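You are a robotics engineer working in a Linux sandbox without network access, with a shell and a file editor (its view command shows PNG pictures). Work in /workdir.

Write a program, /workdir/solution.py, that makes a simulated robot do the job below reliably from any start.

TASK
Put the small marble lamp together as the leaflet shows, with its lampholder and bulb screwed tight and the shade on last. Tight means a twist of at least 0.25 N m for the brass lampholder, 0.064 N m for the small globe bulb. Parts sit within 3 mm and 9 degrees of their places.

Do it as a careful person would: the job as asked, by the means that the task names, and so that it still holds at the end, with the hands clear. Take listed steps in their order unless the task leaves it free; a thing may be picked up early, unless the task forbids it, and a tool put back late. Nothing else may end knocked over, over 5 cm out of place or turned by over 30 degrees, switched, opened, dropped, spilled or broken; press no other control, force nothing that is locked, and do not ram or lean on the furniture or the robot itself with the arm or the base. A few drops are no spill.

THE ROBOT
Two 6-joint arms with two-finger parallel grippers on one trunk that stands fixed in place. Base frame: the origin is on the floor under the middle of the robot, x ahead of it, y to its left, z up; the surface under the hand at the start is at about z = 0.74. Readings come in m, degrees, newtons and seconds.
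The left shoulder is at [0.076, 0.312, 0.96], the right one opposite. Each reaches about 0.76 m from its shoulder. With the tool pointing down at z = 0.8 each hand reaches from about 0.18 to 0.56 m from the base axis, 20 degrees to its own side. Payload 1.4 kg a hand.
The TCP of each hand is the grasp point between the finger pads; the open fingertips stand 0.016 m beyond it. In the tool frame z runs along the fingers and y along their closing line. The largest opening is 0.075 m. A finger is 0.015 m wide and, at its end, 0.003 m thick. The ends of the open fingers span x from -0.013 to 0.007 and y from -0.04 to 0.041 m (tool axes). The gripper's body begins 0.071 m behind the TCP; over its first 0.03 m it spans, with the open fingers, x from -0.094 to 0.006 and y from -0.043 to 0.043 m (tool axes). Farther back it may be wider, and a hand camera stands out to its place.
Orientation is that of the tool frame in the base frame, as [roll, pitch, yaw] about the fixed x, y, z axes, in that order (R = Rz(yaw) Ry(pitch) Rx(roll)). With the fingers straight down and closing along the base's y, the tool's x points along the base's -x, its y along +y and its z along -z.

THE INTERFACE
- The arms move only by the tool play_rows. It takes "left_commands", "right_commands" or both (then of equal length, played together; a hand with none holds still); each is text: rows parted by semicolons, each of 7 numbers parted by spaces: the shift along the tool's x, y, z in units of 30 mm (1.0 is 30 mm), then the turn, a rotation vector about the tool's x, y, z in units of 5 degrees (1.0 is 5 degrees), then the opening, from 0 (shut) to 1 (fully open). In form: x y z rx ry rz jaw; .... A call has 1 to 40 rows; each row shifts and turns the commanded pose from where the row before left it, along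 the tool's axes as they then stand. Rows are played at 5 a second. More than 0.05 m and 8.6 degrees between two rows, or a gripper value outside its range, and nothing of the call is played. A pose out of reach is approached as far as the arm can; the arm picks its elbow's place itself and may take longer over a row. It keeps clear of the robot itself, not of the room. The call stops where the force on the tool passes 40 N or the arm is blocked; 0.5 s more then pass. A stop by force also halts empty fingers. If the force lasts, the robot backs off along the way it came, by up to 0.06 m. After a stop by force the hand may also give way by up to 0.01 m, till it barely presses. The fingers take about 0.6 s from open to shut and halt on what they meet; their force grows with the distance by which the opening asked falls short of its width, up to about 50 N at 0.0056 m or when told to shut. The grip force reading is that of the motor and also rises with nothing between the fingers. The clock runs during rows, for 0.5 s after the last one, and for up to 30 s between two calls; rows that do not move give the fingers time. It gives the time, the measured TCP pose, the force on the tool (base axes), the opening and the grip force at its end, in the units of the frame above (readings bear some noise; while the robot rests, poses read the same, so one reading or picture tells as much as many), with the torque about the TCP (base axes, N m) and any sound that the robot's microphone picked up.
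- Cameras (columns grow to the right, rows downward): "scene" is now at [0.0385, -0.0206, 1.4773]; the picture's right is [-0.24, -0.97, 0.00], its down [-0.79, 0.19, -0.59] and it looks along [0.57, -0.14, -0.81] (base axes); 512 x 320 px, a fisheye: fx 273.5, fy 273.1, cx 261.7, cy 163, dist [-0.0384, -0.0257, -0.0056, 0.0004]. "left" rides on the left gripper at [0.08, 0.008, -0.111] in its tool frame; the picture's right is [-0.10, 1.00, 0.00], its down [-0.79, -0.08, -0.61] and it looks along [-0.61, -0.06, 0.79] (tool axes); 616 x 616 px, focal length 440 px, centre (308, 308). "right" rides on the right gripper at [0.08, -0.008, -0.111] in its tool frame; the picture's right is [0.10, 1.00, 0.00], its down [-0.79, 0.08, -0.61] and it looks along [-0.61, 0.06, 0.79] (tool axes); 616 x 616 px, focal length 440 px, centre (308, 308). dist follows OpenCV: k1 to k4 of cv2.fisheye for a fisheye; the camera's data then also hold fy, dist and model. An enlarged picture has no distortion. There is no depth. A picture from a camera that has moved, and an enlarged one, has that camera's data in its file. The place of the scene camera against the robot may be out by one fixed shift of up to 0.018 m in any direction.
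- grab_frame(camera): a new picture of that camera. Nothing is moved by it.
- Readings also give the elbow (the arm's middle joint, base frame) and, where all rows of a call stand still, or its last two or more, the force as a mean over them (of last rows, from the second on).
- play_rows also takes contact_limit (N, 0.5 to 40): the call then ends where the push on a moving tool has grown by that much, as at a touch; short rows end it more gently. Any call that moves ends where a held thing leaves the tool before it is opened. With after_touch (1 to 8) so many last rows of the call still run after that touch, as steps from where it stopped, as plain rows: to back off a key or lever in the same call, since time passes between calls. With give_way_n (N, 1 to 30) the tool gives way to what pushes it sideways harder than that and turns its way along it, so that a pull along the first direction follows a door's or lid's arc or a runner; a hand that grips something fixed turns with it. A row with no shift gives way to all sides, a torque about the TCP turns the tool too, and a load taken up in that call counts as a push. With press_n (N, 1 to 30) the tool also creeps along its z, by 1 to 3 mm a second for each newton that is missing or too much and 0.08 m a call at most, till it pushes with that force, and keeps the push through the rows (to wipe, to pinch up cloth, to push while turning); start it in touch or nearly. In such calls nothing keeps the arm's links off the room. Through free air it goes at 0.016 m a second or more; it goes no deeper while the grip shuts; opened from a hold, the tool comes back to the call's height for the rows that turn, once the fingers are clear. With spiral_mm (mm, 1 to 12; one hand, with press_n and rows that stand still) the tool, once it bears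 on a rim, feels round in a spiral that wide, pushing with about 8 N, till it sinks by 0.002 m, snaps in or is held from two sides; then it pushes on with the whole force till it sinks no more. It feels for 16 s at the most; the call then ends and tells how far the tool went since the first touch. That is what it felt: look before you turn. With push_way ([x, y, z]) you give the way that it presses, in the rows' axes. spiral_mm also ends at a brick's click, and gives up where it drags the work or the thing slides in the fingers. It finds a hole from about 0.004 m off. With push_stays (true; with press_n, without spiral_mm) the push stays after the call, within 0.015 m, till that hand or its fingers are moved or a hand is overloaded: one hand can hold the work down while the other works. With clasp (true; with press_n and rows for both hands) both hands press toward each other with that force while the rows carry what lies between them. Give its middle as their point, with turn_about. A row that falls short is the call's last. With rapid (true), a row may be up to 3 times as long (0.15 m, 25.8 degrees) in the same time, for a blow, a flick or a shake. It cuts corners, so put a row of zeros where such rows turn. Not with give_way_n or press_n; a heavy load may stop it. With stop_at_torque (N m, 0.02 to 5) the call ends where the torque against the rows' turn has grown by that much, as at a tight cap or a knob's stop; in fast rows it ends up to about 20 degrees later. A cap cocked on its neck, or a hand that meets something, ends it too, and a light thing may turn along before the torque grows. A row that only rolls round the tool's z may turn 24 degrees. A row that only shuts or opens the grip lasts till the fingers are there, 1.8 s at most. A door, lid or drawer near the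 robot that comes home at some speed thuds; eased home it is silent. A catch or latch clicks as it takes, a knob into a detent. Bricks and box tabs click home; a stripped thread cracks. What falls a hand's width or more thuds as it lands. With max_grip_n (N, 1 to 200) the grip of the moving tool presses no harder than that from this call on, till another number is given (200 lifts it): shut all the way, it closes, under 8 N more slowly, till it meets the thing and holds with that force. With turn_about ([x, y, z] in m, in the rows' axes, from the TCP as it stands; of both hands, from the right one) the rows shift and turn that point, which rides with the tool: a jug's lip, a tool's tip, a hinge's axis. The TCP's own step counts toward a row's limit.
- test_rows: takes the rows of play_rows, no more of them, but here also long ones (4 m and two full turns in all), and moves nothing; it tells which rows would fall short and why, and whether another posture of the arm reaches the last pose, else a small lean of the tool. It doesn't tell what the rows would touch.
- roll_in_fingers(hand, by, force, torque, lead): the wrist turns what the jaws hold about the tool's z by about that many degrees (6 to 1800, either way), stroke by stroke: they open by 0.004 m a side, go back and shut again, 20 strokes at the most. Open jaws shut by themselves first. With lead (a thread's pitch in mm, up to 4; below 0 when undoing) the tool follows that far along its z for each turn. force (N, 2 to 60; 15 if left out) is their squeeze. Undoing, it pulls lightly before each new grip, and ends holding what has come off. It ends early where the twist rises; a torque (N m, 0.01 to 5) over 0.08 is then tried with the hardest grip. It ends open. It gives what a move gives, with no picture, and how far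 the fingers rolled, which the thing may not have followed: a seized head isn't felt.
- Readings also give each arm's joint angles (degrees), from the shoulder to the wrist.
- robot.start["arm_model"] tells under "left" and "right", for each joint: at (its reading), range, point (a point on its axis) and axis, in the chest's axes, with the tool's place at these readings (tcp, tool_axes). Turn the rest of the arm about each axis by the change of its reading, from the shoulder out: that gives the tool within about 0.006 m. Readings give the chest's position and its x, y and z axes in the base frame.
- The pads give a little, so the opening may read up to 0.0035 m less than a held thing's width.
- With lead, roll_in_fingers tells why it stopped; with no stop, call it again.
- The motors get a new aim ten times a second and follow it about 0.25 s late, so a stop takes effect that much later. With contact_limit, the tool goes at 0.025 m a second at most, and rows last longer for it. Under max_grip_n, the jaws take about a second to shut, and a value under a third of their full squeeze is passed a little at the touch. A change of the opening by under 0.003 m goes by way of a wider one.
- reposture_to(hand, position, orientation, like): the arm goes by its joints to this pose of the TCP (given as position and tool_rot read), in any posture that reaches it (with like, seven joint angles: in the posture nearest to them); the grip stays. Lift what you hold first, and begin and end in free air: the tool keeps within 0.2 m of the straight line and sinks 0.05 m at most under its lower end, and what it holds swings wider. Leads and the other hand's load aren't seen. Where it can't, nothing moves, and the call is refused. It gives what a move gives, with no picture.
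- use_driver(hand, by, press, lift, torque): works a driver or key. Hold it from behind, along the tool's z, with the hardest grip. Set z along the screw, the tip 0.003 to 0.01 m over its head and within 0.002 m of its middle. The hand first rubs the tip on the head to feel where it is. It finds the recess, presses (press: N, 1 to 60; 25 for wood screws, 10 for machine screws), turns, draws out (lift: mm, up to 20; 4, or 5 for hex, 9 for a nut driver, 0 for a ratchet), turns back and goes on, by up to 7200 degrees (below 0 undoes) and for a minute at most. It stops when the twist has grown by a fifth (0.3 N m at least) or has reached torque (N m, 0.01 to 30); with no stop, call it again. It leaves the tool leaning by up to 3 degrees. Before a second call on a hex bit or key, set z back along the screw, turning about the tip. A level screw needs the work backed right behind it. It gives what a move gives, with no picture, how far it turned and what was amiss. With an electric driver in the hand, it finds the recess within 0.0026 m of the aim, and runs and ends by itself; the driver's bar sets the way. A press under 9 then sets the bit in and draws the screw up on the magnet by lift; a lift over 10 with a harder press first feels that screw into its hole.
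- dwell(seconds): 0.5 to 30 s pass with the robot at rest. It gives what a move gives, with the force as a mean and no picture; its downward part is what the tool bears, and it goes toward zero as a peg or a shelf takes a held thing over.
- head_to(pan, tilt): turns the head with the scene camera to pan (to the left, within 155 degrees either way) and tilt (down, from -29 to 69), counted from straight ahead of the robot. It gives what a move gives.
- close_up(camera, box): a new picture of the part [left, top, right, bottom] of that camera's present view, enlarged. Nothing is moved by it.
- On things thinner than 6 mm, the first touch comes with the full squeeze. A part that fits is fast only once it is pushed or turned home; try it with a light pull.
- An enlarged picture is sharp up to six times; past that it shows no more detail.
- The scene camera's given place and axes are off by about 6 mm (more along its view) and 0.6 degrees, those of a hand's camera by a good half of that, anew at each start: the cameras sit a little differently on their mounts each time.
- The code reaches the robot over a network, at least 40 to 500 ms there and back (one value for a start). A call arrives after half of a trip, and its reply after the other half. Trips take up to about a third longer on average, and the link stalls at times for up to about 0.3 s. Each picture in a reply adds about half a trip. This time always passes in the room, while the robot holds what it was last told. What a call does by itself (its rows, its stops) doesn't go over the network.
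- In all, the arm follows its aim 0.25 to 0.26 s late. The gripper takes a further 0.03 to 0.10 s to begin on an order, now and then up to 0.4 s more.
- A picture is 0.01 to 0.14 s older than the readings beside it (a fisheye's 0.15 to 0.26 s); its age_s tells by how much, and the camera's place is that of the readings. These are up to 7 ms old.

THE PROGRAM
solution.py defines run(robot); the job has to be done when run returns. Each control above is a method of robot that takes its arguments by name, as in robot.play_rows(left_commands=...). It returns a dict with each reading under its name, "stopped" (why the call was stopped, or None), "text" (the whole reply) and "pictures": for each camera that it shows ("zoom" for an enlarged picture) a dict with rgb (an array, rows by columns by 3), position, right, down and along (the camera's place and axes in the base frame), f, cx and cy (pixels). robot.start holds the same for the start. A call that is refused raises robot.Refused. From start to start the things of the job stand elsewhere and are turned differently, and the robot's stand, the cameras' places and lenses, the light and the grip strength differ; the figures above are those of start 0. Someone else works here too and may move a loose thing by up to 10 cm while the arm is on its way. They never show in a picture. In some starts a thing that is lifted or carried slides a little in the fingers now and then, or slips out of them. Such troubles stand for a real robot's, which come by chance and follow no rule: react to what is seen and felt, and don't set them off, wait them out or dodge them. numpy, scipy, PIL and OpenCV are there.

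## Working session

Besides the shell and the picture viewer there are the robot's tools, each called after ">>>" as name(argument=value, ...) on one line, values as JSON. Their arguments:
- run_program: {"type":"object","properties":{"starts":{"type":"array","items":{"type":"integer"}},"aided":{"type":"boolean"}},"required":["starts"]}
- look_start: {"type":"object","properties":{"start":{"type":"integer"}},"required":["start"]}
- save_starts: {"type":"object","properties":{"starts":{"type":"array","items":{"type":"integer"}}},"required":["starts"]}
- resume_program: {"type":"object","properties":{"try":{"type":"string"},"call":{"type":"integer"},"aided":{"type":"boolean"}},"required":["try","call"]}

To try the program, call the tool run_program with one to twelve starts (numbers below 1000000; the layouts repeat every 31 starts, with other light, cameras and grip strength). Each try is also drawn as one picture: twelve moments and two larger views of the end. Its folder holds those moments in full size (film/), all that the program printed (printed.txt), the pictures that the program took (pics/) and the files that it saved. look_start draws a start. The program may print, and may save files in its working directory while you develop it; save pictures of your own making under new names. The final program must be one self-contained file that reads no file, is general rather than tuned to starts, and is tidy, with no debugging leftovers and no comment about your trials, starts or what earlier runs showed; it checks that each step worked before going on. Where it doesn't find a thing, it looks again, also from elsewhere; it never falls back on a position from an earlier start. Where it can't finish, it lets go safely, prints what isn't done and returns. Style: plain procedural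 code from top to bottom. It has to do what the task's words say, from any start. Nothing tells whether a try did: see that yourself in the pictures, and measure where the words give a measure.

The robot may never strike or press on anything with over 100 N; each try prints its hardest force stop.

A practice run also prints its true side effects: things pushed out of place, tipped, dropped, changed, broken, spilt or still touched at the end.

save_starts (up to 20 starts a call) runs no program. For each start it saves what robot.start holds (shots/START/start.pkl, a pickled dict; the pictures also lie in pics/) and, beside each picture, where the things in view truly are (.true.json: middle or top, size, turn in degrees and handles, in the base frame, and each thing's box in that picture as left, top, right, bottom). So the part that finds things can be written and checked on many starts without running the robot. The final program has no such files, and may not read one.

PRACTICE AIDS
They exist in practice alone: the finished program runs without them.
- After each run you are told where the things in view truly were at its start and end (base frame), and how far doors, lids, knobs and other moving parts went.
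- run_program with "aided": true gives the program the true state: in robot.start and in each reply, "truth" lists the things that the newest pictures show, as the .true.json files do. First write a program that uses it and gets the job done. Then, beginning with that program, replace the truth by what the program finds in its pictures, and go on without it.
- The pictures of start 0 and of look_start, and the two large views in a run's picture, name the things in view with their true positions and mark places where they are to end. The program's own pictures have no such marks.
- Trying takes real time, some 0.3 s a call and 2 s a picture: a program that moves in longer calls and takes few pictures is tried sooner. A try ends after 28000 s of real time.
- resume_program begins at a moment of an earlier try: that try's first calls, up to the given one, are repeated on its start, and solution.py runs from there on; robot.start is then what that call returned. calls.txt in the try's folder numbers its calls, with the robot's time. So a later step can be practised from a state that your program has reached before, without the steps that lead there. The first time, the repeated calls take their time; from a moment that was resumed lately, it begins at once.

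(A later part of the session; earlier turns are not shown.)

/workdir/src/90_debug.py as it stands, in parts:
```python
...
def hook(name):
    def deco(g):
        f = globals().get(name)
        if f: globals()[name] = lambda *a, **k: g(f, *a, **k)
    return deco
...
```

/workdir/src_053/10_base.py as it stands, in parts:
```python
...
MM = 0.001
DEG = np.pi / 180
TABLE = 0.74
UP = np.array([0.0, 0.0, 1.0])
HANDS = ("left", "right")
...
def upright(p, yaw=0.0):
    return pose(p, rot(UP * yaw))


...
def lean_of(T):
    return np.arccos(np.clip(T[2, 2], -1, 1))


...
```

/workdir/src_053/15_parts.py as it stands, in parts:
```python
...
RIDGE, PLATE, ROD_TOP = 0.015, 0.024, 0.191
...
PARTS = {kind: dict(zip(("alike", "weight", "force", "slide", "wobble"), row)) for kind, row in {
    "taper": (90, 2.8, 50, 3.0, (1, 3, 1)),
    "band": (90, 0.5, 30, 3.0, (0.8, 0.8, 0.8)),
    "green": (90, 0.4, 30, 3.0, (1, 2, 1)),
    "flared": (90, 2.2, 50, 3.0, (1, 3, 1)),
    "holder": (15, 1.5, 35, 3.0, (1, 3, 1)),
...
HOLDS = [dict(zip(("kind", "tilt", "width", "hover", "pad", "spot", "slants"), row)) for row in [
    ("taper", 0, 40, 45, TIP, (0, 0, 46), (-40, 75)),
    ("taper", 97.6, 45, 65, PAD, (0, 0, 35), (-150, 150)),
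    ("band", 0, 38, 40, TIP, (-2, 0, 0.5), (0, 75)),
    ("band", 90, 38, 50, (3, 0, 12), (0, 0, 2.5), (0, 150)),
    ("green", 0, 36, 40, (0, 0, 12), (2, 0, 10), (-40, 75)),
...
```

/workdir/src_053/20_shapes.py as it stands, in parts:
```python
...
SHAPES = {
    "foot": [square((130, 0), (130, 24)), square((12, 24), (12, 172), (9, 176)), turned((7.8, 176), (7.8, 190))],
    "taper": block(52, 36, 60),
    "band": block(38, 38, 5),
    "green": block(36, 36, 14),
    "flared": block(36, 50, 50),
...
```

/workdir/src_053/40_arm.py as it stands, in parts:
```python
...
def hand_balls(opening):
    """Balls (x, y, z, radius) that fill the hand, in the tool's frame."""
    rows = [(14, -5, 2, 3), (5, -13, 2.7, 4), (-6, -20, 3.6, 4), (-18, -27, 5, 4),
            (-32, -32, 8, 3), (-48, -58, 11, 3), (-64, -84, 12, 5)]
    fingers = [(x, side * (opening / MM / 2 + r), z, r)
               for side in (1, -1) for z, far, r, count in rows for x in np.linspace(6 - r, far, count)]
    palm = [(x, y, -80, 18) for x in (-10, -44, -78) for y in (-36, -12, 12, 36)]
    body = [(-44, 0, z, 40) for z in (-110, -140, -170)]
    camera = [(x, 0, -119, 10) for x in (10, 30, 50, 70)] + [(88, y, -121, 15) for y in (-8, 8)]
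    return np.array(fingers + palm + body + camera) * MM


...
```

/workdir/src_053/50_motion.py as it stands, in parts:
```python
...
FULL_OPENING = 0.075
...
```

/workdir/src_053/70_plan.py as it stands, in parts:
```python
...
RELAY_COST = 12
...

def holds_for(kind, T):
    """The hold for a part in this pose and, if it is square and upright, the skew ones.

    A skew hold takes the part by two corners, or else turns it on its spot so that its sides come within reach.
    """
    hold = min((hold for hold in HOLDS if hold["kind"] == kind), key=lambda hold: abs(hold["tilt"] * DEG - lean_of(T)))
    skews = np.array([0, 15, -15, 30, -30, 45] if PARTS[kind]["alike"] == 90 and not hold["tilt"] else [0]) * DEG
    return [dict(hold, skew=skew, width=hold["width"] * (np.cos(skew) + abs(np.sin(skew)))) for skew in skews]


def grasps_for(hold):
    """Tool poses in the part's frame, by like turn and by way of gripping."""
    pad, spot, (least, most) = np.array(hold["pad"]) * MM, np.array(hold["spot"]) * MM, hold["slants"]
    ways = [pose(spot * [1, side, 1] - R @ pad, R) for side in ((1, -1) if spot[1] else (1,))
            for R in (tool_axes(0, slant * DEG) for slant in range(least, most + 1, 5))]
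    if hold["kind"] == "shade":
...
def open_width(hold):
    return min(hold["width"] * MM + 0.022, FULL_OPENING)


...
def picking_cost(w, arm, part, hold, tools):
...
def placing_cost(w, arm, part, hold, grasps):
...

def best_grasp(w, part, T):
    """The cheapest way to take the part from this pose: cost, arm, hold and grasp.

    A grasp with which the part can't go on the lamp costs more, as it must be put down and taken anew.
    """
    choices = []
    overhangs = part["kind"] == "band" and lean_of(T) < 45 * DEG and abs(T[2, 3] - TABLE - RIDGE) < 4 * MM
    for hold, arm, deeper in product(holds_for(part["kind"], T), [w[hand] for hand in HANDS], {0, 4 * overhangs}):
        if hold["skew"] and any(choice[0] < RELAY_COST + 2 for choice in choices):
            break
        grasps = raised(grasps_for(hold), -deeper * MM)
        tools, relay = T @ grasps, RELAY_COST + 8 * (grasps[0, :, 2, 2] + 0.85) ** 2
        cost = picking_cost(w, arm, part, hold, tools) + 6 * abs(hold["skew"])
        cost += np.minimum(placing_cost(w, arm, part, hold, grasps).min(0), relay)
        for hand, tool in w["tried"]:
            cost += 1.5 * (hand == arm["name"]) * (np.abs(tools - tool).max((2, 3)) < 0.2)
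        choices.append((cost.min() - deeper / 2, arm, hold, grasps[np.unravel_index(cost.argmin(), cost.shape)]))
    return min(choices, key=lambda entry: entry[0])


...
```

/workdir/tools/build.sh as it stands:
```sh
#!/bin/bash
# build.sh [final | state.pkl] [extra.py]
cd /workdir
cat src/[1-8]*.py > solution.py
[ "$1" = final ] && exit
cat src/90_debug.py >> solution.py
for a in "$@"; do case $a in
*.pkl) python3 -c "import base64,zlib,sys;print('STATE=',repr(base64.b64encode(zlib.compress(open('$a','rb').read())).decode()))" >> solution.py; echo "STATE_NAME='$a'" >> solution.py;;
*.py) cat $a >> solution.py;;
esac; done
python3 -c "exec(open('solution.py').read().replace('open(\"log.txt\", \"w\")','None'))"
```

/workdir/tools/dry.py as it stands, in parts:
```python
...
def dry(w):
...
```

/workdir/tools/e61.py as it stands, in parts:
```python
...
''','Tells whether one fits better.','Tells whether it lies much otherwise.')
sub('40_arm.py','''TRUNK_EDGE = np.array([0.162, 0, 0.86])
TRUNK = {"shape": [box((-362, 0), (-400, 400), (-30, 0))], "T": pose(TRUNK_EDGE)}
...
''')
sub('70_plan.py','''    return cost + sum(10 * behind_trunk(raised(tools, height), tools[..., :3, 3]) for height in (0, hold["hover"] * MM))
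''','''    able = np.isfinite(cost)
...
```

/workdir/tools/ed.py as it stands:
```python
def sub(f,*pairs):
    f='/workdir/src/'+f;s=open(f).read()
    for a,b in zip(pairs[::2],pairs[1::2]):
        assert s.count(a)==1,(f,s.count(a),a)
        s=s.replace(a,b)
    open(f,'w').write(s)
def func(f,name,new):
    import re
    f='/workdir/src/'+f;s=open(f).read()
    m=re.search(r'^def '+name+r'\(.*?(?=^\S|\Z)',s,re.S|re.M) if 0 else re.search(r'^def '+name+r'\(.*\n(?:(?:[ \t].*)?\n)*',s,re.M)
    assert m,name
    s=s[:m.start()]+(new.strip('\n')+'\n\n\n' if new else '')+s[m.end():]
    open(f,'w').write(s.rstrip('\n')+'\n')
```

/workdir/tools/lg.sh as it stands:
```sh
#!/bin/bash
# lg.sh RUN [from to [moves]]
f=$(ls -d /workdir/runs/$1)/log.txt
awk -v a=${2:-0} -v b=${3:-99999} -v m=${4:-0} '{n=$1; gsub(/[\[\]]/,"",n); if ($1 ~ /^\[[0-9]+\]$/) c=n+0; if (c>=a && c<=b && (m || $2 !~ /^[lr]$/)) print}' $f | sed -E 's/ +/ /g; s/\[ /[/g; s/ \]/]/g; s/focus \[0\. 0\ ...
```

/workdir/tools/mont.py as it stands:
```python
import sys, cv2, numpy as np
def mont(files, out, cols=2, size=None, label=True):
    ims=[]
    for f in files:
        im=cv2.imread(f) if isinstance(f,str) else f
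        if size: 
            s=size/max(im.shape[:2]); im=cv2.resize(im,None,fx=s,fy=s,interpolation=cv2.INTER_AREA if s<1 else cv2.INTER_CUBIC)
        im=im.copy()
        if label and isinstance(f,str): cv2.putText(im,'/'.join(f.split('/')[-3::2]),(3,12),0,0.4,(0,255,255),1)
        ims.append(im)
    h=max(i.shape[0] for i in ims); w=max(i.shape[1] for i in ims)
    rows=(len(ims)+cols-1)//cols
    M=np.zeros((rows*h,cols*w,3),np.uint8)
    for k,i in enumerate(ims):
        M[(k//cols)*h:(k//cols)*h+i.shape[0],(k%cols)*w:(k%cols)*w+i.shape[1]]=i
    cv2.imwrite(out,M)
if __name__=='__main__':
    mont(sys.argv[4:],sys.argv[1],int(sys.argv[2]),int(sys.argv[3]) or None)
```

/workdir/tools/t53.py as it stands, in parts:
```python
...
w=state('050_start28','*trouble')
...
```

```bash
cd /workdir; tools/lg.sh 055_start16 888 1026 1 | cut -c1-175 | sed -E 's/lag \[[^]]*\] //; s/ T \[.*//' | grep -v "^\[[0-9]*\] \(leaflet\|foot\|tray\|ring\) " | awk 'NR<45 || NR>92' | head -90
```

```text
[889] look right foot True [foot 0.00/0 0.73/289 shade 0.92/176 0.70/177] tool [1.3 -0. -0.1 0.2 -0. 0.] focus [-0. 0. 0. 0.] TRUE yaw -90.0 tilt 0 z [0.74 0.931] diff [-1.3 1
[889] held [407.4 -28.7 1030.1] yaw 121.0 lean 2.2 in hand [0.8 0.8 0.9 0.6 -0.5 -1.7] to lamp [3.7 0.3 290.1] TRUE yaw -89.0 tilt 2 z [1.028 1.124] diff [-0. -0.7 -0.9]
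[890] spokes 121.0 -> 121.0 TRUE yaw -89.0 tilt 2 z [1.028 1.124] diff [-0. -0.7 -0.9]
[891] r t1123 n2 true [330. -29.8 1093.] yaw 89.9 F [-0.3 -1.2 1.1]
[892] r t1124 n1 true [331.8 -30.2 1092.3] yaw 89.5 F [0.1 -1.1 0.6]
[893] r t1125 n1 true [330.7 -28.8 1093.3] yaw 89.6 F [-0.1 -0.3 0.4]
[894] r t1125 n1 true [330.6 -30.3 1093.1] yaw 89.5 F [-0. -0.4 0.2]
[896] look right foot True [foot 0.00/0 0.71/253 shade 0.95/174 0.80/174] tool [0.4 -0.2 -0.7 0.1 0.2 -0.] focus [-0. 0. 0. 0.] TRUE yaw -90.0 tilt 0 z [0.74 0.931] diff [-1.3
[896] held [403.2 -27.5 1007.7] yaw 121.8 lean 0.4 in hand [0.1 -0.2 0.1 -0.9 -0.1 -0.9] to lamp [-0.4 1.5 267.7] TRUE yaw -89.0 tilt 1 z [1.009 1.101] diff [0.5 0.4 -2.3]
[897] spokes 121.8 -> 121.8 TRUE yaw -89.0 tilt 1 z [1.009 1.101] diff [0.5 0.4 -2.3]
[898] r t1127 n1 true [331.8 -29.9 1092.8] yaw 88.3 F [0.6 -0.8 -0.2]
[899] r t1128 n1 true [331.1 -29.2 1096.1] yaw 88.1 F [0.4 -0.4 0.2]
[900] r t1129 n1 true [329.9 -30.4 1094.4] yaw 88.1 F [0.1 -0.2 0.1]
[902] look right foot True [foot 0.00/0 0.70/260 shade 0.94/175 0.78/170] tool [0.4 -0.2 -0.3 0.1 0.1 -0.] focus [-0. 0. 0. 0.] TRUE yaw -90.0 tilt 0 z [0.74 0.931] diff [-1.3
[902] held [403.9 -29.8 1010.6] yaw 119.9 lean 0.5 in hand [-0.1 -0.1 -0.2 0.5 -0.1 0.3] to lamp [0.2 -0.8 270.6] TRUE yaw -90.0 tilt 1 z [1.011 1.104] diff [0.6 -0. -1.4]
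[903] spokes 119.9 -> 119.9 TRUE yaw -90.0 tilt 1 z [1.011 1.104] diff [0.6 -0. -1.4]
[904] r t1130 n1 true [330.6 -31.1 1092.8] yaw 88.1 F [-0.3 -0.5 1.]
[905] r t1131 n1 true [330.3 -31.1 1088.1] yaw 88.7 F [-0.1 -0.8 0.8]
[906] r t1132 n1 true [331.2 -30.4 1083.8] yaw 88.7 F [0. -0.7 0.7]
[907] r t1133 n1 true [330.5 -29.3 1078.7] yaw 88.7 F [-0. -0.2 0.3]
[908] r t1134 n1 true [330.8 -29.8 1071.1] yaw 88.6 F [0. -0.1 0.1]
[909] r t1134 n1 true [330.3 -30. 1065.6] yaw 88.6 F [-0.4 -0. 0.6]
[910] r t1135 n1 true [330.6 -31.1 1059.1] yaw 88.6 F [-0.6 -0.4 1.]
[911] r t1136 n1 true [330.7 -31.4 1057.2] yaw 88.5 F [-1. -0.6 1.4]
[912] r t1137 n1 true [331.1 -30.1 1046.3] yaw 88.8 F [-0.3 -0.2 0.3]
[913] r t1138 n1 true [331.3 -29.2 1038.9] yaw 88.9 F [-0.2 -0.2 0.5]
[914] r t1138 n1 true [330.4 -29.1 1031.9] yaw 88.8 F [-0.4 -0.1 0.6]
[915] r t1139 n1 true [329.4 -29.8 1030.7] yaw 88.8 F [-1.7 -1.1 2.9]
[916] r t1140 n1 true [329.1 -29.9 1036.1] yaw 88.7 F [-0.1 -0. 0.2]
[917] r t1141 n1 true [331.2 -32.4 1037.3] yaw 89.0 F [-0.3 -0.4 0.4]
[918] r t1142 n1 true [332.2 -32.2 1033.] yaw 88.9 F [-0.8 -1.1 1.8]
[919] r t1142 n1 true [331.8 -32.6 1030.2] yaw 88.5 F [-1.5 -2.2 3.6]
[920] r t1143 n1 true [330.8 -34.4 1034.6] yaw 88.6 F [0.1 -0.9 0.1]
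[921] r t1144 n1 true [331.6 -27.9 1037.7] yaw 88.6 F [-0.1 -1.1 0.7]
[922] r t1145 n1 true [331.8 -27. 1036.5] yaw 88.6 F [-0.2 -1. 0.9]
[923] r t1146 n1 true [331.9 -27.1 1036.2] yaw 88.6 F [-0.2 -0.9 1.]
[924] r t1146 n1 true [331.2 -26.5 1030.9] yaw 88.7 F [-0.7 -0.9 1.8]
[925] r t1147 n1 true [331.9 -27.7 1029.6] yaw 88.7 F [-1.6 -2.4 4.2]
[926] r t1148 n1 true [331.3 -28.9 1035.1] yaw 88.7 F [-0.2 -0.5 0.4]
[927] r t1149 n1 true [329.6 -31.2 1035.6] yaw 89.0 F [0.1 -0.6 0.3]
[928] r t1149 n1 true [328.4 -31.5 1035.6] yaw 88.9 F [0.2 -0.7 0.4]
[929] r t1150 n1 true [327.8 -32. 1030.4] yaw 88.6 F [-0.4 -1. 1.4]
[930] r t1151 n1 true [327.2 -31.8 1029.3] yaw 88.5 F [-1.8 -1.8 3.6]
[931] r t1152 n1 true [325.8 -32. 1036.] yaw 88.8 F [-0.6 -0.5 0.8]
[980] r t1204 n59 true [170.2 -560.7 980.1] yaw -50.0 F [-0.3 -0.3 -0.2]
[981] r t1205 n4 true [171.4 -560.3 980.7] yaw -49.9 F [0.6 0.2 0.5]
[982] r t1207 n4 true [168.3 -560.3 980.2] yaw -50.3 F [-0.7 -0.2 -0.1]
[990] survey [10.2 -1.8 -0.4 0.4 0.2 0.]
[990] shade [93.4 -580.1 905.1] yaw -20.3 lean 24.5 0.73 TRUE yaw 135.0 tilt 21 z [0.875 1.012] diff [6.4 7.4 2.]
[990] ==== step 9 shade
[992] r t1221 n58 true [334.8 -29.8 1110.5] yaw 88.8 F [-0.3 -0.4 0.5]
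[994] look right foot True [shade 0.88/166 0.82/175 foot 0.00/0 0.75/305] tool [0.5 0.1 0. 0.4 0.4 0.1] focus [-0. 0. 0. 0.] TRUE yaw -90.0 tilt 0 z [0.74 0.931] diff [-1.3 1.
[994] held [409.5 -20.9 1028.6] yaw 123.0 lean 3.7 in hand [-1. -5.3 -0.2 -1. -3. -2.6] to lamp [5.9 8. 288.6] TRUE yaw -86.0 tilt 4 z [1.021 1.126] diff [-0.2 0.2 -0.5]
[995] spokes 123.0 -> 123.0 TRUE yaw -86.0 tilt 4 z [1.021 1.126] diff [-0.2 0.2 -0.5]
[996] r t1223 n2 true [332. -28.2 1092.5] yaw 86.3 F [0. -0.1 0.2]
[997] r t1224 n1 true [331.7 -29.6 1092.8] yaw 86.0 F [0.3 -0.4 0.1]
[999] look right foot True [shade 0.90/162 0.81/168 foot 0.00/0 0.72/261] tool [-0.2 0.3 -0.4 0. 0.1 0.] focus [-0. 0. 0. 0.] TRUE yaw -90.0 tilt 0 z [0.74 0.931] diff [-1.3 1
[999] held [403.6 -28.2 1008.6] yaw 121.2 lean 0.3 in hand [-0. 0.4 -0. -0.7 -0.1 -0.4] to lamp [-0. 0.8 268.6] TRUE yaw -89.0 tilt 1 z [1.008 1.1] diff [-0.1 -0.2 -0.4]
[1000] spokes 121.2 -> 121.2 TRUE yaw -89.0 tilt 1 z [1.008 1.1] diff [-0.1 -0.2 -0.4]
[1002] look right foot True [shade 0.92/162 0.81/166 foot 0.00/0 0.73/267] tool [0.2 0.1 -0.2 0. 0. 0.] focus [-0. 0. 0. 0.] TRUE yaw -90.0 tilt 0 z [0.74 0.931] diff [-1.3 1.
[1002] held [403.6 -28.2 1008.3] yaw 121.1 lean 0.4 in hand [-0. 0.2 0. 0.1 0. 0.1] to lamp [-0.1 0.8 268.3] TRUE yaw -89.0 tilt 1 z [1.008 1.1] diff [-0.1 -0.2 -0.7]
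[1003] spokes 121.1 -> 121.1 TRUE yaw -89.0 tilt 1 z [1.008 1.1] diff [-0.1 -0.2 -0.7]
[1004] r t1227 n1 true [329.5 -28.3 1088.4] yaw 85.7 F [-0.4 0.3 0.1]
[1005] r t1227 n1 true [330.4 -28.7 1083.7] yaw 85.6 F [-0.3 0.4 -0.1]
[1006] r t1228 n1 true [330.9 -29.8 1080.6] yaw 85.6 F [-0.4 0.1 0.2]
[1007] r t1229 n1 true [330.7 -29.4 1077.2] yaw 85.5 F [-0.4 0.3 -0.]
[1008] r t1230 n1 true [331. -29.4 1070.3] yaw 85.4 F [-0.4 0.4 -0.]
[1009] r t1231 n1 true [331.7 -29. 1064.7] yaw 85.5 F [-0.5 0.2 0.4]
[1010] r t1231 n1 true [331.1 -29.2 1055.9] yaw 85.5 F [-0.3 0.3 -0.1]
[1011] r t1232 n1 true [330.6 -30.1 1048.1] yaw 85.4 F [-0.4 0.2 0.]
[1012] r t1233 n1 true [332. -28.9 1041.3] yaw 85.4 F [-0.4 0.3 0.3]
[1013] r t1234 n1 true [331.4 -29.7 1032.3] yaw 85.4 F [-0.3 0.3 -0.]
[1014] r t1234 n1 true [331.6 -29.2 1025.] yaw 85.4 F [-0.3 0.2 0.2]
[1015] r t1235 n1 true [330.3 -28.2 1021.3] yaw 85.5 F [-0.7 0.9 -0.1]
[1016] r t1236 n1 true [331.1 -29.5 1017.4] yaw 85.3 F [-0.4 0.4 0.]
[1017] r t1237 n1 true [330.6 -28.5 1016.1] yaw 85.4 F [-0.8 0.6 0.4]
[1018] r t1238 n1 true [331.1 -28.8 1015.8] yaw 85.3 F [-0.7 0.3 0.7]
[1019] r t1238 n1 true [329.7 -27.9 1015.6] yaw 85.6 F [-0.4 0.5 -0.1]
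[1020] r t1239 n2 true [329.1 -27.1 1015.6] yaw 85.6 F [-0.3 0.5 -0.2]
[1021] r t1241 n3 true [328.9 -27.9 1057.8] yaw 85.6 F [-0.2 0.1 -0.1]
[1023] look right shade True [shade 0.94/159 0.69/176] tool [-0.6 -2. 0.1 0.1 -0.4 -0.1] focus [0.1 -0.6 -1. -0.4] TRUE yaw -89.0 tilt 0 z [0.933 1.023] diff [-1. -0.5 -1.]
[1025] r t1251 n42 true [171. -559.6 980.9] yaw -49.5 F [0.1 -0.2 0.4]
[1026] spokes 120.2 -> 121.7 TRUE yaw -89.0 tilt 0 z [0.933 1.023] diff [-1. -0.5 -1.]
[1026] real 2191 routes 4
```

```bash
cd /workdir/tools; export OMP_NUM_THREADS=1; cat t53.py | head -20; python3 - <<'E'
from ed import *
sub('40_arm.py','''    camera = [(x, 0, -119, 10) for x in (10, 30, 50, 70)] + [(88, y, -121, 15) for y in (-8, 8)]
''','''    camera = [(x, 0, -119, 10) for x in (10, 30, 50, 70)] + [*product((81, 95), (-13, 13), (-128, -114), [10])]
''')
sub('70_plan.py','''    return min(hold["width"] * MM + 0.022, FULL_OPENING)''','''    return min((hold["width"] + hold["spare"]) * MM, FULL_OPENING)''')
func('70_plan.py','holds_for','''def holds_for(kind, T):
    """The ways to hold a part in this pose, each with its cost and the room to leave between the open fingers.

    A skew hold takes a square part by two corners, or else turns it on its spot so that its sides come within reach.
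    For a band on the tray, the fingers reach down beside the ridge, or else come down on the ridge's ends.
    """
    hold = min((hold for hold in HOLDS if hold["kind"] == kind), key=lambda hold: abs(hold["tilt"] * DEG - lean_of(T)))
    skews = np.array([0, 15, -15, 30, -30, 45] if PARTS[kind]["alike"] == 90 and not hold["tilt"] else [0]) * DEG
    holds = [dict(hold, skew=skew, width=hold["width"] * (np.cos(skew) + abs(np.sin(skew))), spare=22,
                  cost=6 * abs(skew)) for skew in skews]
    if kind == "band" and not hold["tilt"] and abs(T[2, 3] - TABLE - RIDGE) < 4 * MM:
        on_ridge = dict(holds[0], spare=8 if lean_of(T) < 5 * DEG else 22, cost=2)
        return [on_ridge] + [dict(hold, spot=hold["spot"] - 4 * UP) for hold in holds]
    return holds
''')
func('70_plan.py','best_grasp','''def best_grasp(w, part, T):
    """The cheapest way to take the part from this pose: cost, arm, hold and grasp.

    A grasp with which the part can't go on the lamp costs more, as it must be put down and taken anew.
    So does one that is like those which have failed on this part.
    """
    choices = []
    for hold, arm in product(holds_for(part["kind"], T), [w[hand] for hand in HANDS]):
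        if hold["skew"] and any(choice[0] < RELAY_COST + 2 for choice in choices):
            break
        grasps = grasps_for(hold)
        tools, relay = T @ grasps, RELAY_COST + 8 * (grasps[0, :, 2, 2] + 0.85) ** 2
        failed = sum(np.abs(tools - tool).max((2, 3)) < 0.2 for hand, tool in w["tried"] if hand == arm["name"])
        cost = picking_cost(w, arm, part, hold, tools) + hold["cost"] + failed ** 2
        cost += np.minimum(placing_cost(w, arm, part, hold, grasps).min(0), relay)
        choices.append((cost.min(), arm, hold, grasps[np.unravel_index(cost.argmin(), cost.shape)]))
    return min(choices, key=lambda entry: entry[0])
''')
E
grep -n "tried" ../src/[1-8]*.py | cut -c1-170
```

```text
from off import *
out={}
for d in sorted(glob.glob('/workdir/runs/04[34]_start*')+glob.glob('/workdir/runs/050_start*')):
    run=os.path.basename(d); s=int(run.split('start')[1])
    if s%31 in out: continue
    f=sorted(glob.glob(d+'/state_*_0.pkl'),key=lambda f:int(f.split('_')[-2]))[0]
    out[s%31]=pickle.load(open(f,'rb'))[0]
pickle.dump(out,open('/tmp/layouts.pkl','wb'))
for k,w in sorted(out.items()):
    F=w['lamp']['T'][:2,3]
    print(f"{k:2d}",(F*1000).round().astype(int),*[f"{t['kind'][:2]}{tuple(int(v) for v in ((t['T'][:2,3]-F)*100).round())}".replace(' ','') for kind in ('leaflet','tray','taper','green','flared','holder','bulb','shade','ring') for t in things_of(w,kind)])
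w=state('050_start28','*trouble')
g=things_of(w,'green')[0]; print(g['T'][:3,3],yaw_of(g['T'])/DEG)
hold=hold_for('green',g['T']); G=grasps_for(hold); tools=g['T']@G
for h in HANDS:
    arm=w[h]
    for i in range(4):
        print(h,i,round(yaw_of(tools[i,0])/DEG)); 
        print('  j',(joint_room(arm,tools[i])/DEG).round())
        for nm,b in (('all',things_but(w,g)),('foot',[w['lamp']]),('leaf',things_of(w,'leaflet'))):
../src/60_look.py:79:        if w["done"] or w["tried"]:
../src/60_look.py:167:    if w["tried"] and missing(w, ORDER[w["done"]]):
../src/70_plan.py:116:        failed = sum(np.abs(tools - tool).max((2, 3)) < 0.2 for hand, tool in w["tried"] if hand == arm["name"])
../src/80_job.py:34:    w["tried"].append((arm["name"], part["T"] @ grasp))
../src/80_job.py:241:    w["done"], w["tried"] = w["done"] + 1, []
../src/80_job.py:262:    w = {"robot": robot, "things": [], "scene": np.eye(4), "lamp": {"shape": SHAPES["foot"]}, "done": 0, "tried": [],
```

```bash
cd /workdir/tools; export OMP_NUM_THREADS=1; cat > t59.py <<'E'
import dry,synth,off,copy
from off import *
runs=sorted(glob.glob('/workdir/runs/04[34]_start*')+glob.glob('/workdir/runs/05[035]_start*'))
for d in runs[int(sys.argv[1])::2]:
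    f=sorted(glob.glob(d+'/state_*_0.pkl'),key=lambda f:int(f.split('_')[-2]))[0]
    w=pickle.load(open(f,'rb'))[0]; w.update(troubles=[],tried=[],brink=min(t['T'][0,3] for t in w['things']))
    for h in HANDS: w[h].setdefault('misread',np.zeros(6))
    ok=dry.dry(w); print(os.path.basename(d),int(d.split('start')[1])%31,'ok' if ok else 'FAIL',*dry.NOTE,flush=True)
E
(timeout 500 python3 t59.py 0 > /tmp/d1.txt 2>&1 &  timeout 500 python3 t59.py 1 > /tmp/d2.txt 2>&1; wait); cat /tmp/d1.txt /tmp/d2.txt | wc -l; cat /tmp/d1.txt /tmp/d2.txt | grep -v "ok$" | cut -c1-220
```

```text
60
043_start138 14 ok relay7
044_start165 10 ok relay0
050_start201 15 ok stroke7:30
053_start262 14 ok relay7
053_start59 28 ok skew4:30
055_start49 18 ok relay4
055_start51 20 ok relay3 relay5
055_start55 24 ok relay0 relay8
044_start169 14 ok relay7
050_start200 14 ok relay7
050_start26 26 FAIL [7 the holder isn't in sight []] [7 the holder isn't in sight []] [7 the holder isn't in sight []] [7 the holder isn't in sight []] [7 the holder isn't in sight []]
050_start28 28 ok skew4:30
053_start88 26 FAIL [7 the holder isn't in sight []] [7 the holder isn't in sight []] [7 the holder isn't in sight []] [7 the holder isn't in sight []] [7 the holder isn't in sight []]
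053_start90 28 ok skew4:-15
055_start24 24 ok relay0 relay8
055_start56 25 ok relay7
```

```bash
cd /workdir/tools; export OMP_NUM_THREADS=1; cat > t60.py <<'E'
import dry,synth,off,copy
from off import *
for d in ('050_start26','053_start88'):
    f=sorted(glob.glob('../runs/'+d+'/state_*_0.pkl'),key=lambda f:int(f.split('_')[-2]))[0]
    w=pickle.load(open(f,'rb'))[0]; w.update(troubles=[],tried=[],brink=min(t['T'][0,3] for t in w['things']))
    w['things'].append({'kind':'holder','shape':SHAPES['holder'],'T':upright([.2,.07,.74])})
    ok=dry.dry(w); print(d,'ok' if ok else 'FAIL',*dry.NOTE,flush=True)
E
python3 t60.py | cut -c1-200; cd ..; cat > src/x14.py <<'E'

@hook("picking_cost")
def _(f, w, arm, part, hold, tools):
    cost = f(w, arm, part, hold, tools)
    if part["kind"] == "band" and w["done"] == 3 and not w["tried"] and hold["spare"] == 8:
        cost = cost - 7 * (np.abs(tools[..., 0, 1]) > 0.9)
    return cost
E
tools/build.sh src/x14.py; cd tools;  nohup python3 dry.py "range(1200,1400)" > /tmp/d3.txt 2>&1 &
```

```text
050_start26 ok relay8
053_start88 ok relay8
```

>>> run_program(starts=[16,18,80,86,87,119,310,324,325,52,54,47], aided=true)

```text
start 16: the program ran to its end; ended at 933 s after 766 calls; force stops 0; side effects: none; picture: runs/056_start16/film.png
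truly, at the start (base frame, m): tall marble taper middle [0.563, 0.049, 0.77], turned 25.0 degrees; brass band middle [0.49, 0.315, 0.757], turned -90.0 degrees; brass band middle [0.49, 0.245, 0.757], turned -90.0 degrees; brass band middle [0.49, 0.175, 0.757], turned -90.0 degrees; green marble block middle [0.286, 0.005, 0.747], turned -72.0 degrees; green marble block middle [0.342, 0.257, 0.747], turned 41.0 degrees; flared marble block middle [0.356, 0.169, 0.765], turned -22.0 degrees; small linen lampshade middle [0.475, -0.344, 0.785], turned 139.0 degrees; brass lampholder middle [0.247, -0.407, 0.759], turned -172.0 degrees; small globe bulb middle [0.309, -0.317, 0.772], turned 177.0 degrees; marble lamp foot middle [0.405, -0.03, 0.835], turned -90.0 degrees
truly, at the end (base frame, m): tall marble taper middle [0.404, -0.031, 0.794], turned -2.0 degrees; brass band middle [0.404, -0.031, 0.826], turned 178.0 degrees; brass band middle [0.403, -0.031, 0.864], turned 178.0 degrees; green marble block middle [0.404, -0.031, 0.836], turned -2.0 degrees; flared marble block middle [0.404, -0.031, 0.892], turned -92.0 degrees; small linen lampshade middle [0.404, -0.03, 0.978], turned -90.0 degrees; brass lampholder middle [0.404, -0.031, 0.936], turned -19.0 degrees; small globe bulb middle [0.404, -0.031, 0.971], turned -30.0 degrees
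After 0 of 10 parts: the taper isn't where it should be.
The holder is tight: 0.86 N m, against 0.07 N m running free.
The bulb is tight: 0.24 N m, against 0.05 N m running free.
The lamp is put together.

start 18: the program ran to its end; ended at 894 s after 709 calls; force stops 0; side effects: none; picture: runs/056_start18/film.png
truly, at the start (base frame, m): tall marble taper middle [0.375, 0.277, 0.77], turned -177.0 degrees; brass band middle [0.49, 0.315, 0.757], turned -90.0 degrees; brass band middle [0.49, 0.245, 0.757], turned -90.0 degrees; brass band middle [0.49, 0.175, 0.757], turned -90.0 degrees; green marble block middle [0.266, 0.347, 0.747], turned -123.0 degrees; green marble block middle [0.487, 0.464, 0.747], turned 19.0 degrees; flared marble block middle [0.57, -0.101, 0.765], turned 20.0 degrees; small linen lampshade middle [0.495, -0.365, 0.785], turned -110.0 degrees; brass lampholder middle [0.273, -0.269, 0.759], turned 62.0 degrees; small globe bulb middle [0.268, -0.383, 0.772], turned 53.0 degrees; marble lamp foot middle [0.405, -0.03, 0.835], turned -90.0 degrees
truly, at the end (base frame, m): tall marble taper middle [0.405, -0.03, 0.794], turned -179.0 degrees; brass band middle [0.405, -0.03, 0.826], turned 179.0 degrees; brass band middle [0.405, -0.031, 0.864], turned 180.0 degrees; green marble block middle [0.405, -0.031, 0.855], turned -180.0 degrees; green marble block middle [0.405, -0.031, 0.836], turned -91.0 degrees; flared marble block middle [0.405, -0.03, 0.892], turned 90.0 degrees; small linen lampshade middle [0.404, -0.03, 0.978], turned 30.0 degrees; brass lampholder middle [0.405, -0.03, 0.936], turned -154.0 degrees; small globe bulb middle [0.405, -0.03, 0.971], turned -142.0 degrees
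The holder is tight: 0.46 N m, against 0.07 N m running free.
The bulb is tight: 0.28 N m, against 0.06 N m running free.
The lamp is put together.

start 80: the program ran to its end; ended at 1078 s after 816 calls; force stops 0; side effects: none; picture: runs/056_start80/film.png
truly, at the start (base frame, m): tall marble taper middle [0.375, 0.277, 0.77], turned -177.0 degrees; brass band middle [0.49, 0.315, 0.757], turned -90.0 degrees; brass band middle [0.49, 0.245, 0.757], turned -90.0 degrees; brass band middle [0.49, 0.175, 0.757], turned -90.0 degrees; green marble block middle [0.266, 0.347, 0.747], turned -123.0 degrees; green marble block middle [0.487, 0.464, 0.747], turned 19.0 degrees; flared marble block middle [0.57, -0.101, 0.765], turned 20.0 degrees; small linen lampshade middle [0.495, -0.365, 0.785], turned -110.0 degrees; brass lampholder middle [0.273, -0.268, 0.759], turned 62.0 degrees; small globe bulb middle [0.268, -0.383, 0.772], turned 53.0 degrees; marble lamp foot middle [0.405, -0.03, 0.835], turned -90.0 degrees
truly, at the end (base frame, m): tall marble taper middle [0.405, -0.03, 0.794], turned -1.0 degrees; brass band middle [0.405, -0.03, 0.826], turned 179.0 degrees; brass band middle [0.405, -0.03, 0.864], turned 180.0 degrees; green marble block middle [0.405, -0.03, 0.855], turned 180.0 degrees; flared marble block middle [0.405, -0.03, 0.892], turned 90.0 degrees; small linen lampshade middle [0.404, -0.03, 0.978], turned -86.0 degrees; brass lampholder middle [0.405, -0.03, 0.936], turned -155.0 degrees; small globe bulb middle [0.405, -0.03, 0.971], turned -142.0 degrees
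After 0 of 10 parts: the right arm stopped: stopped in row 10 (right hand): the held thing left the tool; the commanded pose is now the measured one.
The holder is tight: 0.64 N m, against 0.08 N m running free.
The bulb is tight: 0.31 N m, against 0.06 N m running free.
After 9 of 10 parts: the shade isn't where it should be.
The lamp is put together.

start 86: the program ran to its end; ended at 996 s after 743 calls; force stops 0; side effects: none; picture: runs/056_start86/film.png
truly, at the start (base frame, m): tall marble taper middle [0.212, -0.052, 0.77], turned -4.0 degrees; brass band middle [0.44, 0.365, 0.757], turned -90.0 degrees; brass band middle [0.44, 0.295, 0.757], turned -90.0 degrees; brass band middle [0.44, 0.225, 0.757], turned -90.0 degrees; green marble block middle [0.283, 0.134, 0.747], turned 7.0 degrees; green marble block middle [0.398, 0.156, 0.747], turned -101.0 degrees; flared marble block middle [0.451, -0.35, 0.765], turned -107.0 degrees; small linen lampshade middle [0.404, -0.17, 0.785], turned 73.0 degrees; brass lampholder middle [0.227, -0.287, 0.759], turned 180.0 degrees; small globe bulb middle [0.2, -0.433, 0.772], turned -22.0 degrees; marble lamp foot middle [0.355, 0.02, 0.835], turned -90.0 degrees; leaflet middle [0.709, -0.045, 0.873], turned -92.0 degrees
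truly, at the end (base frame, m): tall marble taper middle [0.355, 0.02, 0.794], turned 90.0 degrees; flared marble block middle [0.355, 0.02, 0.892], turned -91.0 degrees; small linen lampshade middle [0.355, 0.019, 0.978], turned 150.0 degrees; brass lampholder middle [0.355, 0.02, 0.936], turned 179.0 degrees; small globe bulb middle [0.355, 0.02, 0.971], turned -51.0 degrees
The holder is tight: 0.47 N m, against 0.07 N m running free.
The bulb is tight: 0.46 N m, against 0.05 N m running free.
The lamp is put together.

start 87: the program ran to its end; ended at 1076 s after 810 calls; force stops 0; side effects: none; picture: runs/056_start87/film.png
truly, at the start (base frame, m): tall marble taper middle [0.35, 0.192, 0.77], turned 80.0 degrees; brass band middle [0.44, 0.315, 0.757], turned -90.0 degrees; brass band middle [0.44, 0.245, 0.757], turned -90.0 degrees; brass band middle [0.44, 0.175, 0.757], turned -90.0 degrees; green marble block middle [0.293, 0.393, 0.747], turned 13.0 degrees; green marble block middle [0.348, 0.324, 0.747], turned -53.0 degrees; flared marble block middle [0.251, 0.109, 0.765], turned -20.0 degrees; small linen lampshade middle [0.464, -0.314, 0.785], turned 68.0 degrees; small globe bulb middle [0.232, -0.243, 0.772], turned -133.0 degrees; marble lamp foot middle [0.355, -0.03, 0.835], turned -90.0 degrees; leaflet middle [0.659, 0.025, 0.873], turned -96.0 degrees
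truly, at the end (base frame, m): tall marble taper middle [0.355, -0.03, 0.794], turned 90.0 degrees; flared marble block middle [0.355, -0.03, 0.892], turned 0.0 degrees; small linen lampshade middle [0.356, -0.031, 0.978], turned 151.0 degrees; brass lampholder middle [0.355, -0.03, 0.936], turned -121.0 degrees; small globe bulb middle [0.355, -0.03, 0.971], turned -133.0 degrees
After 2 of 10 parts: the green isn't where it should be.
After 7 of 10 parts: the left arm stopped: stopped in row 2 (left hand): the held thing left the tool; the commanded pose is now the measured one.
The holder is tight: 0.75 N m, against 0.07 N m running free.
The bulb is tight: 0.25 N m, against 0.06 N m running free.
The lamp is put together.

start 119: the program ran to its end; ended at 1063 s after 765 calls; force stops 0; side effects: none; picture: runs/056_start119/film.png
truly, at the start (base frame, m): tall marble taper middle [0.472, -0.062, 0.77], turned 88.0 degrees; brass band middle [0.44, 0.365, 0.757], turned -90.0 degrees; brass band middle [0.44, 0.295, 0.757], turned -90.0 degrees; brass band middle [0.44, 0.225, 0.757], turned -90.0 degrees; green marble block middle [0.329, 0.179, 0.747], turned -170.0 degrees; green marble block middle [0.52, 0.279, 0.747], turned 64.0 degrees; flared marble block middle [0.374, -0.141, 0.765], turned -111.0 degrees; small linen lampshade middle [0.29, -0.449, 0.785], turned 94.0 degrees; brass lampholder middle [0.2, 0.07, 0.759], turned 178.0 degrees; small globe bulb middle [0.192, -0.305, 0.772], turned -111.0 degrees; marble lamp foot middle [0.355, 0.02, 0.835], turned -90.0 degrees
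truly, at the end (base frame, m): tall marble taper middle [0.355, 0.02, 0.794], turned 90.0 degrees; flared marble block middle [0.355, 0.02, 0.892], turned -180.0 degrees; small linen lampshade middle [0.356, 0.018, 0.978], turned -91.0 degrees; brass lampholder middle [0.355, 0.02, 0.936], turned -158.0 degrees; small globe bulb middle [0.355, 0.02, 0.971], turned -96.0 degrees
The holder is tight: 0.53 N m, against 0.06 N m running free.
The bulb is tight: 0.50 N m, against 0.06 N m running free.
The lamp is put together.

start 310: the program ran to its end; ended at 886 s after 748 calls; force stops 0; side effects: none; picture: runs/056_start310/film.png
truly, at the start (base frame, m): tall marble taper middle [0.612, 0.143, 0.77], turned 130.0 degrees; brass band middle [0.54, 0.315, 0.757], turned -90.0 degrees; brass band middle [0.54, 0.245, 0.757], turned -90.0 degrees; brass band middle [0.54, 0.175, 0.757], turned -90.0 degrees; green marble block middle [0.684, 0.233, 0.747], turned 110.0 degrees; green marble block middle [0.332, 0.318, 0.747], turned -158.0 degrees; flared marble block middle [0.301, -0.144, 0.765], turned -124.0 degrees; small linen lampshade middle [0.532, -0.312, 0.785], turned -80.0 degrees; brass lampholder middle [0.553, -0.156, 0.759], turned 78.0 degrees; small globe bulb middle [0.351, -0.49, 0.772], turned 176.0 degrees
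truly, at the end (base frame, m): tall marble taper middle [0.455, -0.03, 0.794], turned 90.0 degrees; brass band middle [0.455, -0.03, 0.864], turned -179.0 degrees; brass band middle [0.455, -0.03, 0.826], turned 179.0 degrees; brass band middle [0.455, -0.03, 0.845], turned -90.0 degrees; green marble block middle [0.455, -0.03, 0.855], turned 0.0 degrees; green marble block middle [0.455, -0.03, 0.836], turned 179.0 degrees; flared marble block middle [0.455, -0.03, 0.892], turned -91.0 degrees; small linen lampshade middle [0.454, -0.029, 0.978], turned 30.0 degrees; brass lampholder middle [0.455, -0.03, 0.936], turned 146.0 degrees; small globe bulb middle [0.455, -0.03, 0.971], turned -50.0 degrees
After 2 of 10 parts: the green isn't where it should be.
The holder is tight: 0.51 N m, against 0.07 N m running free.
The bulb is tight: 0.29 N m, against 0.05 N m running free.
The lamp is put together.

start 324: the program ran to its end; ended at 1248 s after 876 calls; force stops 0; side effects: none; picture: runs/056_start324/film.png
truly, at the start (base frame, m): tall marble taper middle [0.357, 0.011, 0.77], turned 121.0 degrees; brass band middle [0.44, 0.215, 0.757], turned -90.0 degrees; brass band middle [0.44, 0.145, 0.757], turned -90.0 degrees; brass band middle [0.44, 0.075, 0.757], turned -90.0 degrees; green marble block middle [0.39, 0.315, 0.747], turned -39.0 degrees; green marble block middle [0.274, 0.116, 0.747], turned 88.0 degrees; flared marble block middle [0.47, -0.084, 0.765], turned 58.0 degrees; small linen lampshade middle [0.29, -0.342, 0.785], turned -107.0 degrees; brass lampholder middle [0.21, -0.183, 0.759], turned 132.0 degrees; small globe bulb middle [0.471, -0.468, 0.772], turned 138.0 degrees; marble lamp foot middle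 [0.355, -0.13, 0.835], turned -90.0 degrees; leaflet middle [0.656, 0.005, 0.873], turned -81.0 degrees
truly, at the end (base frame, m): tall marble taper middle [0.355, -0.13, 0.794], turned -1.0 degrees; brass band middle [0.355, -0.13, 0.864], turned 180.0 degrees; flared marble block middle [0.355, -0.13, 0.892], turned 89.0 degrees; small linen lampshade middle [0.355, -0.13, 0.978], turned -88.0 degrees; brass lampholder middle [0.355, -0.13, 0.936], turned -118.0 degrees; small globe bulb middle [0.355, -0.13, 0.971], turned -56.0 degrees; model shelf middle [0.305, 0.855, 0.757], turned 0.0 degrees; model end panel middle [0.43, 0.837, 0.782], turned -180.0 degrees
After 7 of 10 parts: the left arm stopped: stopped in row 3 (left hand): the held thing left the tool; the commanded pose is now the measured one.
The holder is tight: 0.51 N m, against 0.06 N m running free.
The bulb is tight: 0.27 N m, against 0.05 N m running free.
The lamp is put together.

start 325: the program ran to its end; ended at 1337 s after 803 calls; force stops 0; side effects: none; picture: runs/056_start325/film.png
truly, at the start (base frame, m): tall marble taper middle [0.389, 0.455, 0.77], turned -42.0 degrees; brass band middle [0.44, 0.315, 0.757], turned -90.0 degrees; brass band middle [0.44, 0.245, 0.757], turned -90.0 degrees; brass band middle [0.44, 0.175, 0.757], turned -90.0 degrees; green marble block middle [0.306, 0.228, 0.747], turned -160.0 degrees; green marble block middle [0.511, 0.063, 0.747], turned -115.0 degrees; flared marble block middle [0.221, -0.028, 0.765], turned 107.0 degrees; small linen lampshade middle [0.464, -0.434, 0.785], turned 100.0 degrees; brass lampholder middle [0.21, -0.223, 0.759], turned 4.0 degrees; small globe bulb middle [0.386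, -0.162, 0.772], turned 179.0 degrees; marble lamp foot middle [0.355, -0.03, 0.835], turned -90.0 degrees; leaflet middle [0.681, -0.084, 0.873], turned -83.0 degrees
truly, at the end (base frame, m): tall marble taper middle [0.354, -0.032, 0.794], turned -93.0 degrees; flared marble block middle [0.353, -0.032, 0.891], turned 87.0 degrees; small linen lampshade middle [0.354, -0.03, 0.977], turned -91.0 degrees; brass lampholder middle [0.353, -0.031, 0.935], turned -53.0 degrees; small globe bulb middle [0.353, -0.031, 0.971], turned 19.0 degrees
After 7 of 10 parts: the left arm stopped: stopped in row 2 (left hand): the held thing left the tool; the commanded pose is now the measured one.
The holder is tight: 0.50 N m, against 0.09 N m running free.
After 8 of 10 parts: the bulb isn't where it should be.
The bulb is tight: 0.23 N m, against 0.06 N m running free.
The lamp is put together.

start 52: the program ran to its end; ended at 839 s after 531 calls; force stops 0; side effects: none; picture: runs/056_start52/film.png
truly, at the start (base frame, m): tall marble taper middle [0.355, 0.34, 0.77], turned 174.0 degrees; brass band middle [0.59, 0.315, 0.757], turned -90.0 degrees; brass band middle [0.59, 0.245, 0.757], turned -90.0 degrees; brass band middle [0.59, 0.175, 0.757], turned -90.0 degrees; green marble block middle [0.482, 0.188, 0.747], turned -153.0 degrees; green marble block middle [0.358, 0.069, 0.747], turned -98.0 degrees; flared marble block middle [0.374, -0.09, 0.765], turned 144.0 degrees; small linen lampshade middle [0.541, -0.241, 0.785], turned 24.0 degrees; brass lampholder middle [0.518, -0.428, 0.759], turned 27.0 degrees; small globe bulb middle [0.375, -0.397, 0.772], turned -44.0 degrees; marble lamp foot middle [0.505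, -0.03, 0.835], turned -90.0 degrees
truly, at the end (base frame, m): tall marble taper middle [0.505, -0.03, 0.794], turned 89.0 degrees; brass band middle [0.505, -0.03, 0.845], turned 180.0 degrees; brass band middle [0.505, -0.03, 0.826], turned 180.0 degrees; brass band middle [0.506, -0.03, 0.864], turned -180.0 degrees; green marble block middle [0.505, -0.03, 0.855], turned -180.0 degrees; green marble block middle [0.506, -0.03, 0.836], turned 0.0 degrees; flared marble block middle [0.373, -0.088, 0.765], turned 143.0 degrees; small linen lampshade middle [0.541, -0.241, 0.785], turned 24.0 degrees; brass lampholder middle [0.518, -0.428, 0.759], turned 27.0 degrees; small globe bulb middle [0.375, -0.397, 0.772], turned -44.0 degrees; marble lamp foot middle [0.505, -0.03, 0.835], turned -90.0 degrees; leaflet middle [0.817, -0.052, 0.873], turned -99.0 degrees
After 6 of 10 parts: the right arm stopped: stopped in row 3 (right hand): the held thing left the tool; the commanded pose is now the measured one.
After 6 of 10 parts: the flared isn't where it should be.
After 6 of 10 parts: the flared isn't where it should be.
After 6 of 10 parts: the flared isn't where it should be.
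After 6 of 10 parts: the flared isn't where it should be.
After 6 of 10 parts: the flared isn't where it should be.
After 6 of 10 parts: the flared isn't where it should be.
After 6 of 10 parts: the flared isn't where it should be.
After 6 of 10 parts: the flared isn't where it should be.
After 6 of 10 parts: the flared isn't where it should be.
After 6 of 10 parts: the flared isn't where it should be.
After 6 of 10 parts: the flared isn't where it should be.
After 6 of 10 parts: the left arm stopped: out of reach.
After 6 of 10 parts: the left arm stopped: out of reach.
Not fitted: flared, holder, bulb, shade.

start 54: the program ran to its end; ended at 1055 s after 753 calls; force stops 0; side effects: none; picture: runs/056_start54/film.png
truly, at the start (base frame, m): tall marble taper middle [0.425, 0.159, 0.77], turned -69.0 degrees; brass band middle [0.54, 0.295, 0.757], turned -90.0 degrees; brass band middle [0.54, 0.225, 0.757], turned -90.0 degrees; green marble block middle [0.521, 0.462, 0.747], turned 64.0 degrees; green marble block middle [0.341, 0.181, 0.747], turned 78.0 degrees; flared marble block middle [0.445, -0.11, 0.765], turned -180.0 degrees; small linen lampshade middle [0.566, -0.235, 0.785], turned -84.0 degrees; brass lampholder middle [0.31, -0.06, 0.759], turned 48.0 degrees; small globe bulb middle [0.58, -0.042, 0.772], turned 60.0 degrees; marble lamp foot middle [0.455, 0.02, 0.835], turned -90.0 degrees
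truly, at the end (base frame, m): tall marble taper middle [0.455, 0.02, 0.794], turned 179.0 degrees; brass band middle [0.455, 0.02, 0.826], turned 180.0 degrees; brass band middle [0.455, 0.02, 0.845], turned -90.0 degrees; green marble block middle [0.455, 0.02, 0.836], turned 0.0 degrees; flared marble block middle [0.455, 0.02, 0.892], turned 90.0 degrees; small linen lampshade middle [0.455, 0.021, 0.978], turned 31.0 degrees; brass lampholder middle [0.455, 0.02, 0.936], turned -10.0 degrees; small globe bulb middle [0.455, 0.02, 0.971], turned 113.0 degrees
The holder is tight: 0.47 N m, against 0.08 N m running free.
After 8 of 10 parts: the bulb has missed its thread.
The bulb is tight: 0.26 N m, against 0.06 N m running free.
The lamp is put together.

start 47: the program ran to its end; ended at 998 s after 715 calls; force stops 0; side effects: none; picture: runs/056_start47/film.png
truly, at the start (base frame, m): tall marble taper middle [0.563, 0.048, 0.77], turned 25.0 degrees; brass band middle [0.49, 0.315, 0.757], turned -90.0 degrees; brass band middle [0.49, 0.175, 0.757], turned -90.0 degrees; green marble block middle [0.286, 0.005, 0.747], turned -72.0 degrees; green marble block middle [0.342, 0.257, 0.747], turned 41.0 degrees; flared marble block middle [0.357, 0.169, 0.765], turned -22.0 degrees; small linen lampshade middle [0.475, -0.344, 0.785], turned 139.0 degrees; brass lampholder middle [0.246, -0.407, 0.759], turned -172.0 degrees; small globe bulb middle [0.309, -0.317, 0.772], turned 177.0 degrees; marble lamp foot middle [0.405, -0.03, 0.835], turned -90.0 degrees; leaflet middle [0.715, -0.1, 0.873], turned -89.0 degrees
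truly, at the end (base frame, m): tall marble taper middle [0.405, -0.03, 0.794], turned 0.0 degrees; brass band middle [0.405, -0.03, 0.826], turned 180.0 degrees; brass band middle [0.405, -0.03, 0.864], turned 180.0 degrees; green marble block middle [0.405, -0.031, 0.855], turned -90.0 degrees; green marble block middle [0.405, -0.03, 0.836], turned 0.0 degrees; flared marble block middle [0.405, -0.03, 0.892], turned -90.0 degrees; small linen lampshade middle [0.405, -0.03, 0.978], turned -88.0 degrees; brass lampholder middle [0.405, -0.03, 0.936], turned -19.0 degrees; small globe bulb middle [0.405, -0.03, 0.971], turned -30.0 degrees
The holder is tight: 0.44 N m, against 0.08 N m running free.
The bulb is tight: 0.27 N m, against 0.05 N m running free.
The lamp is put together.
```

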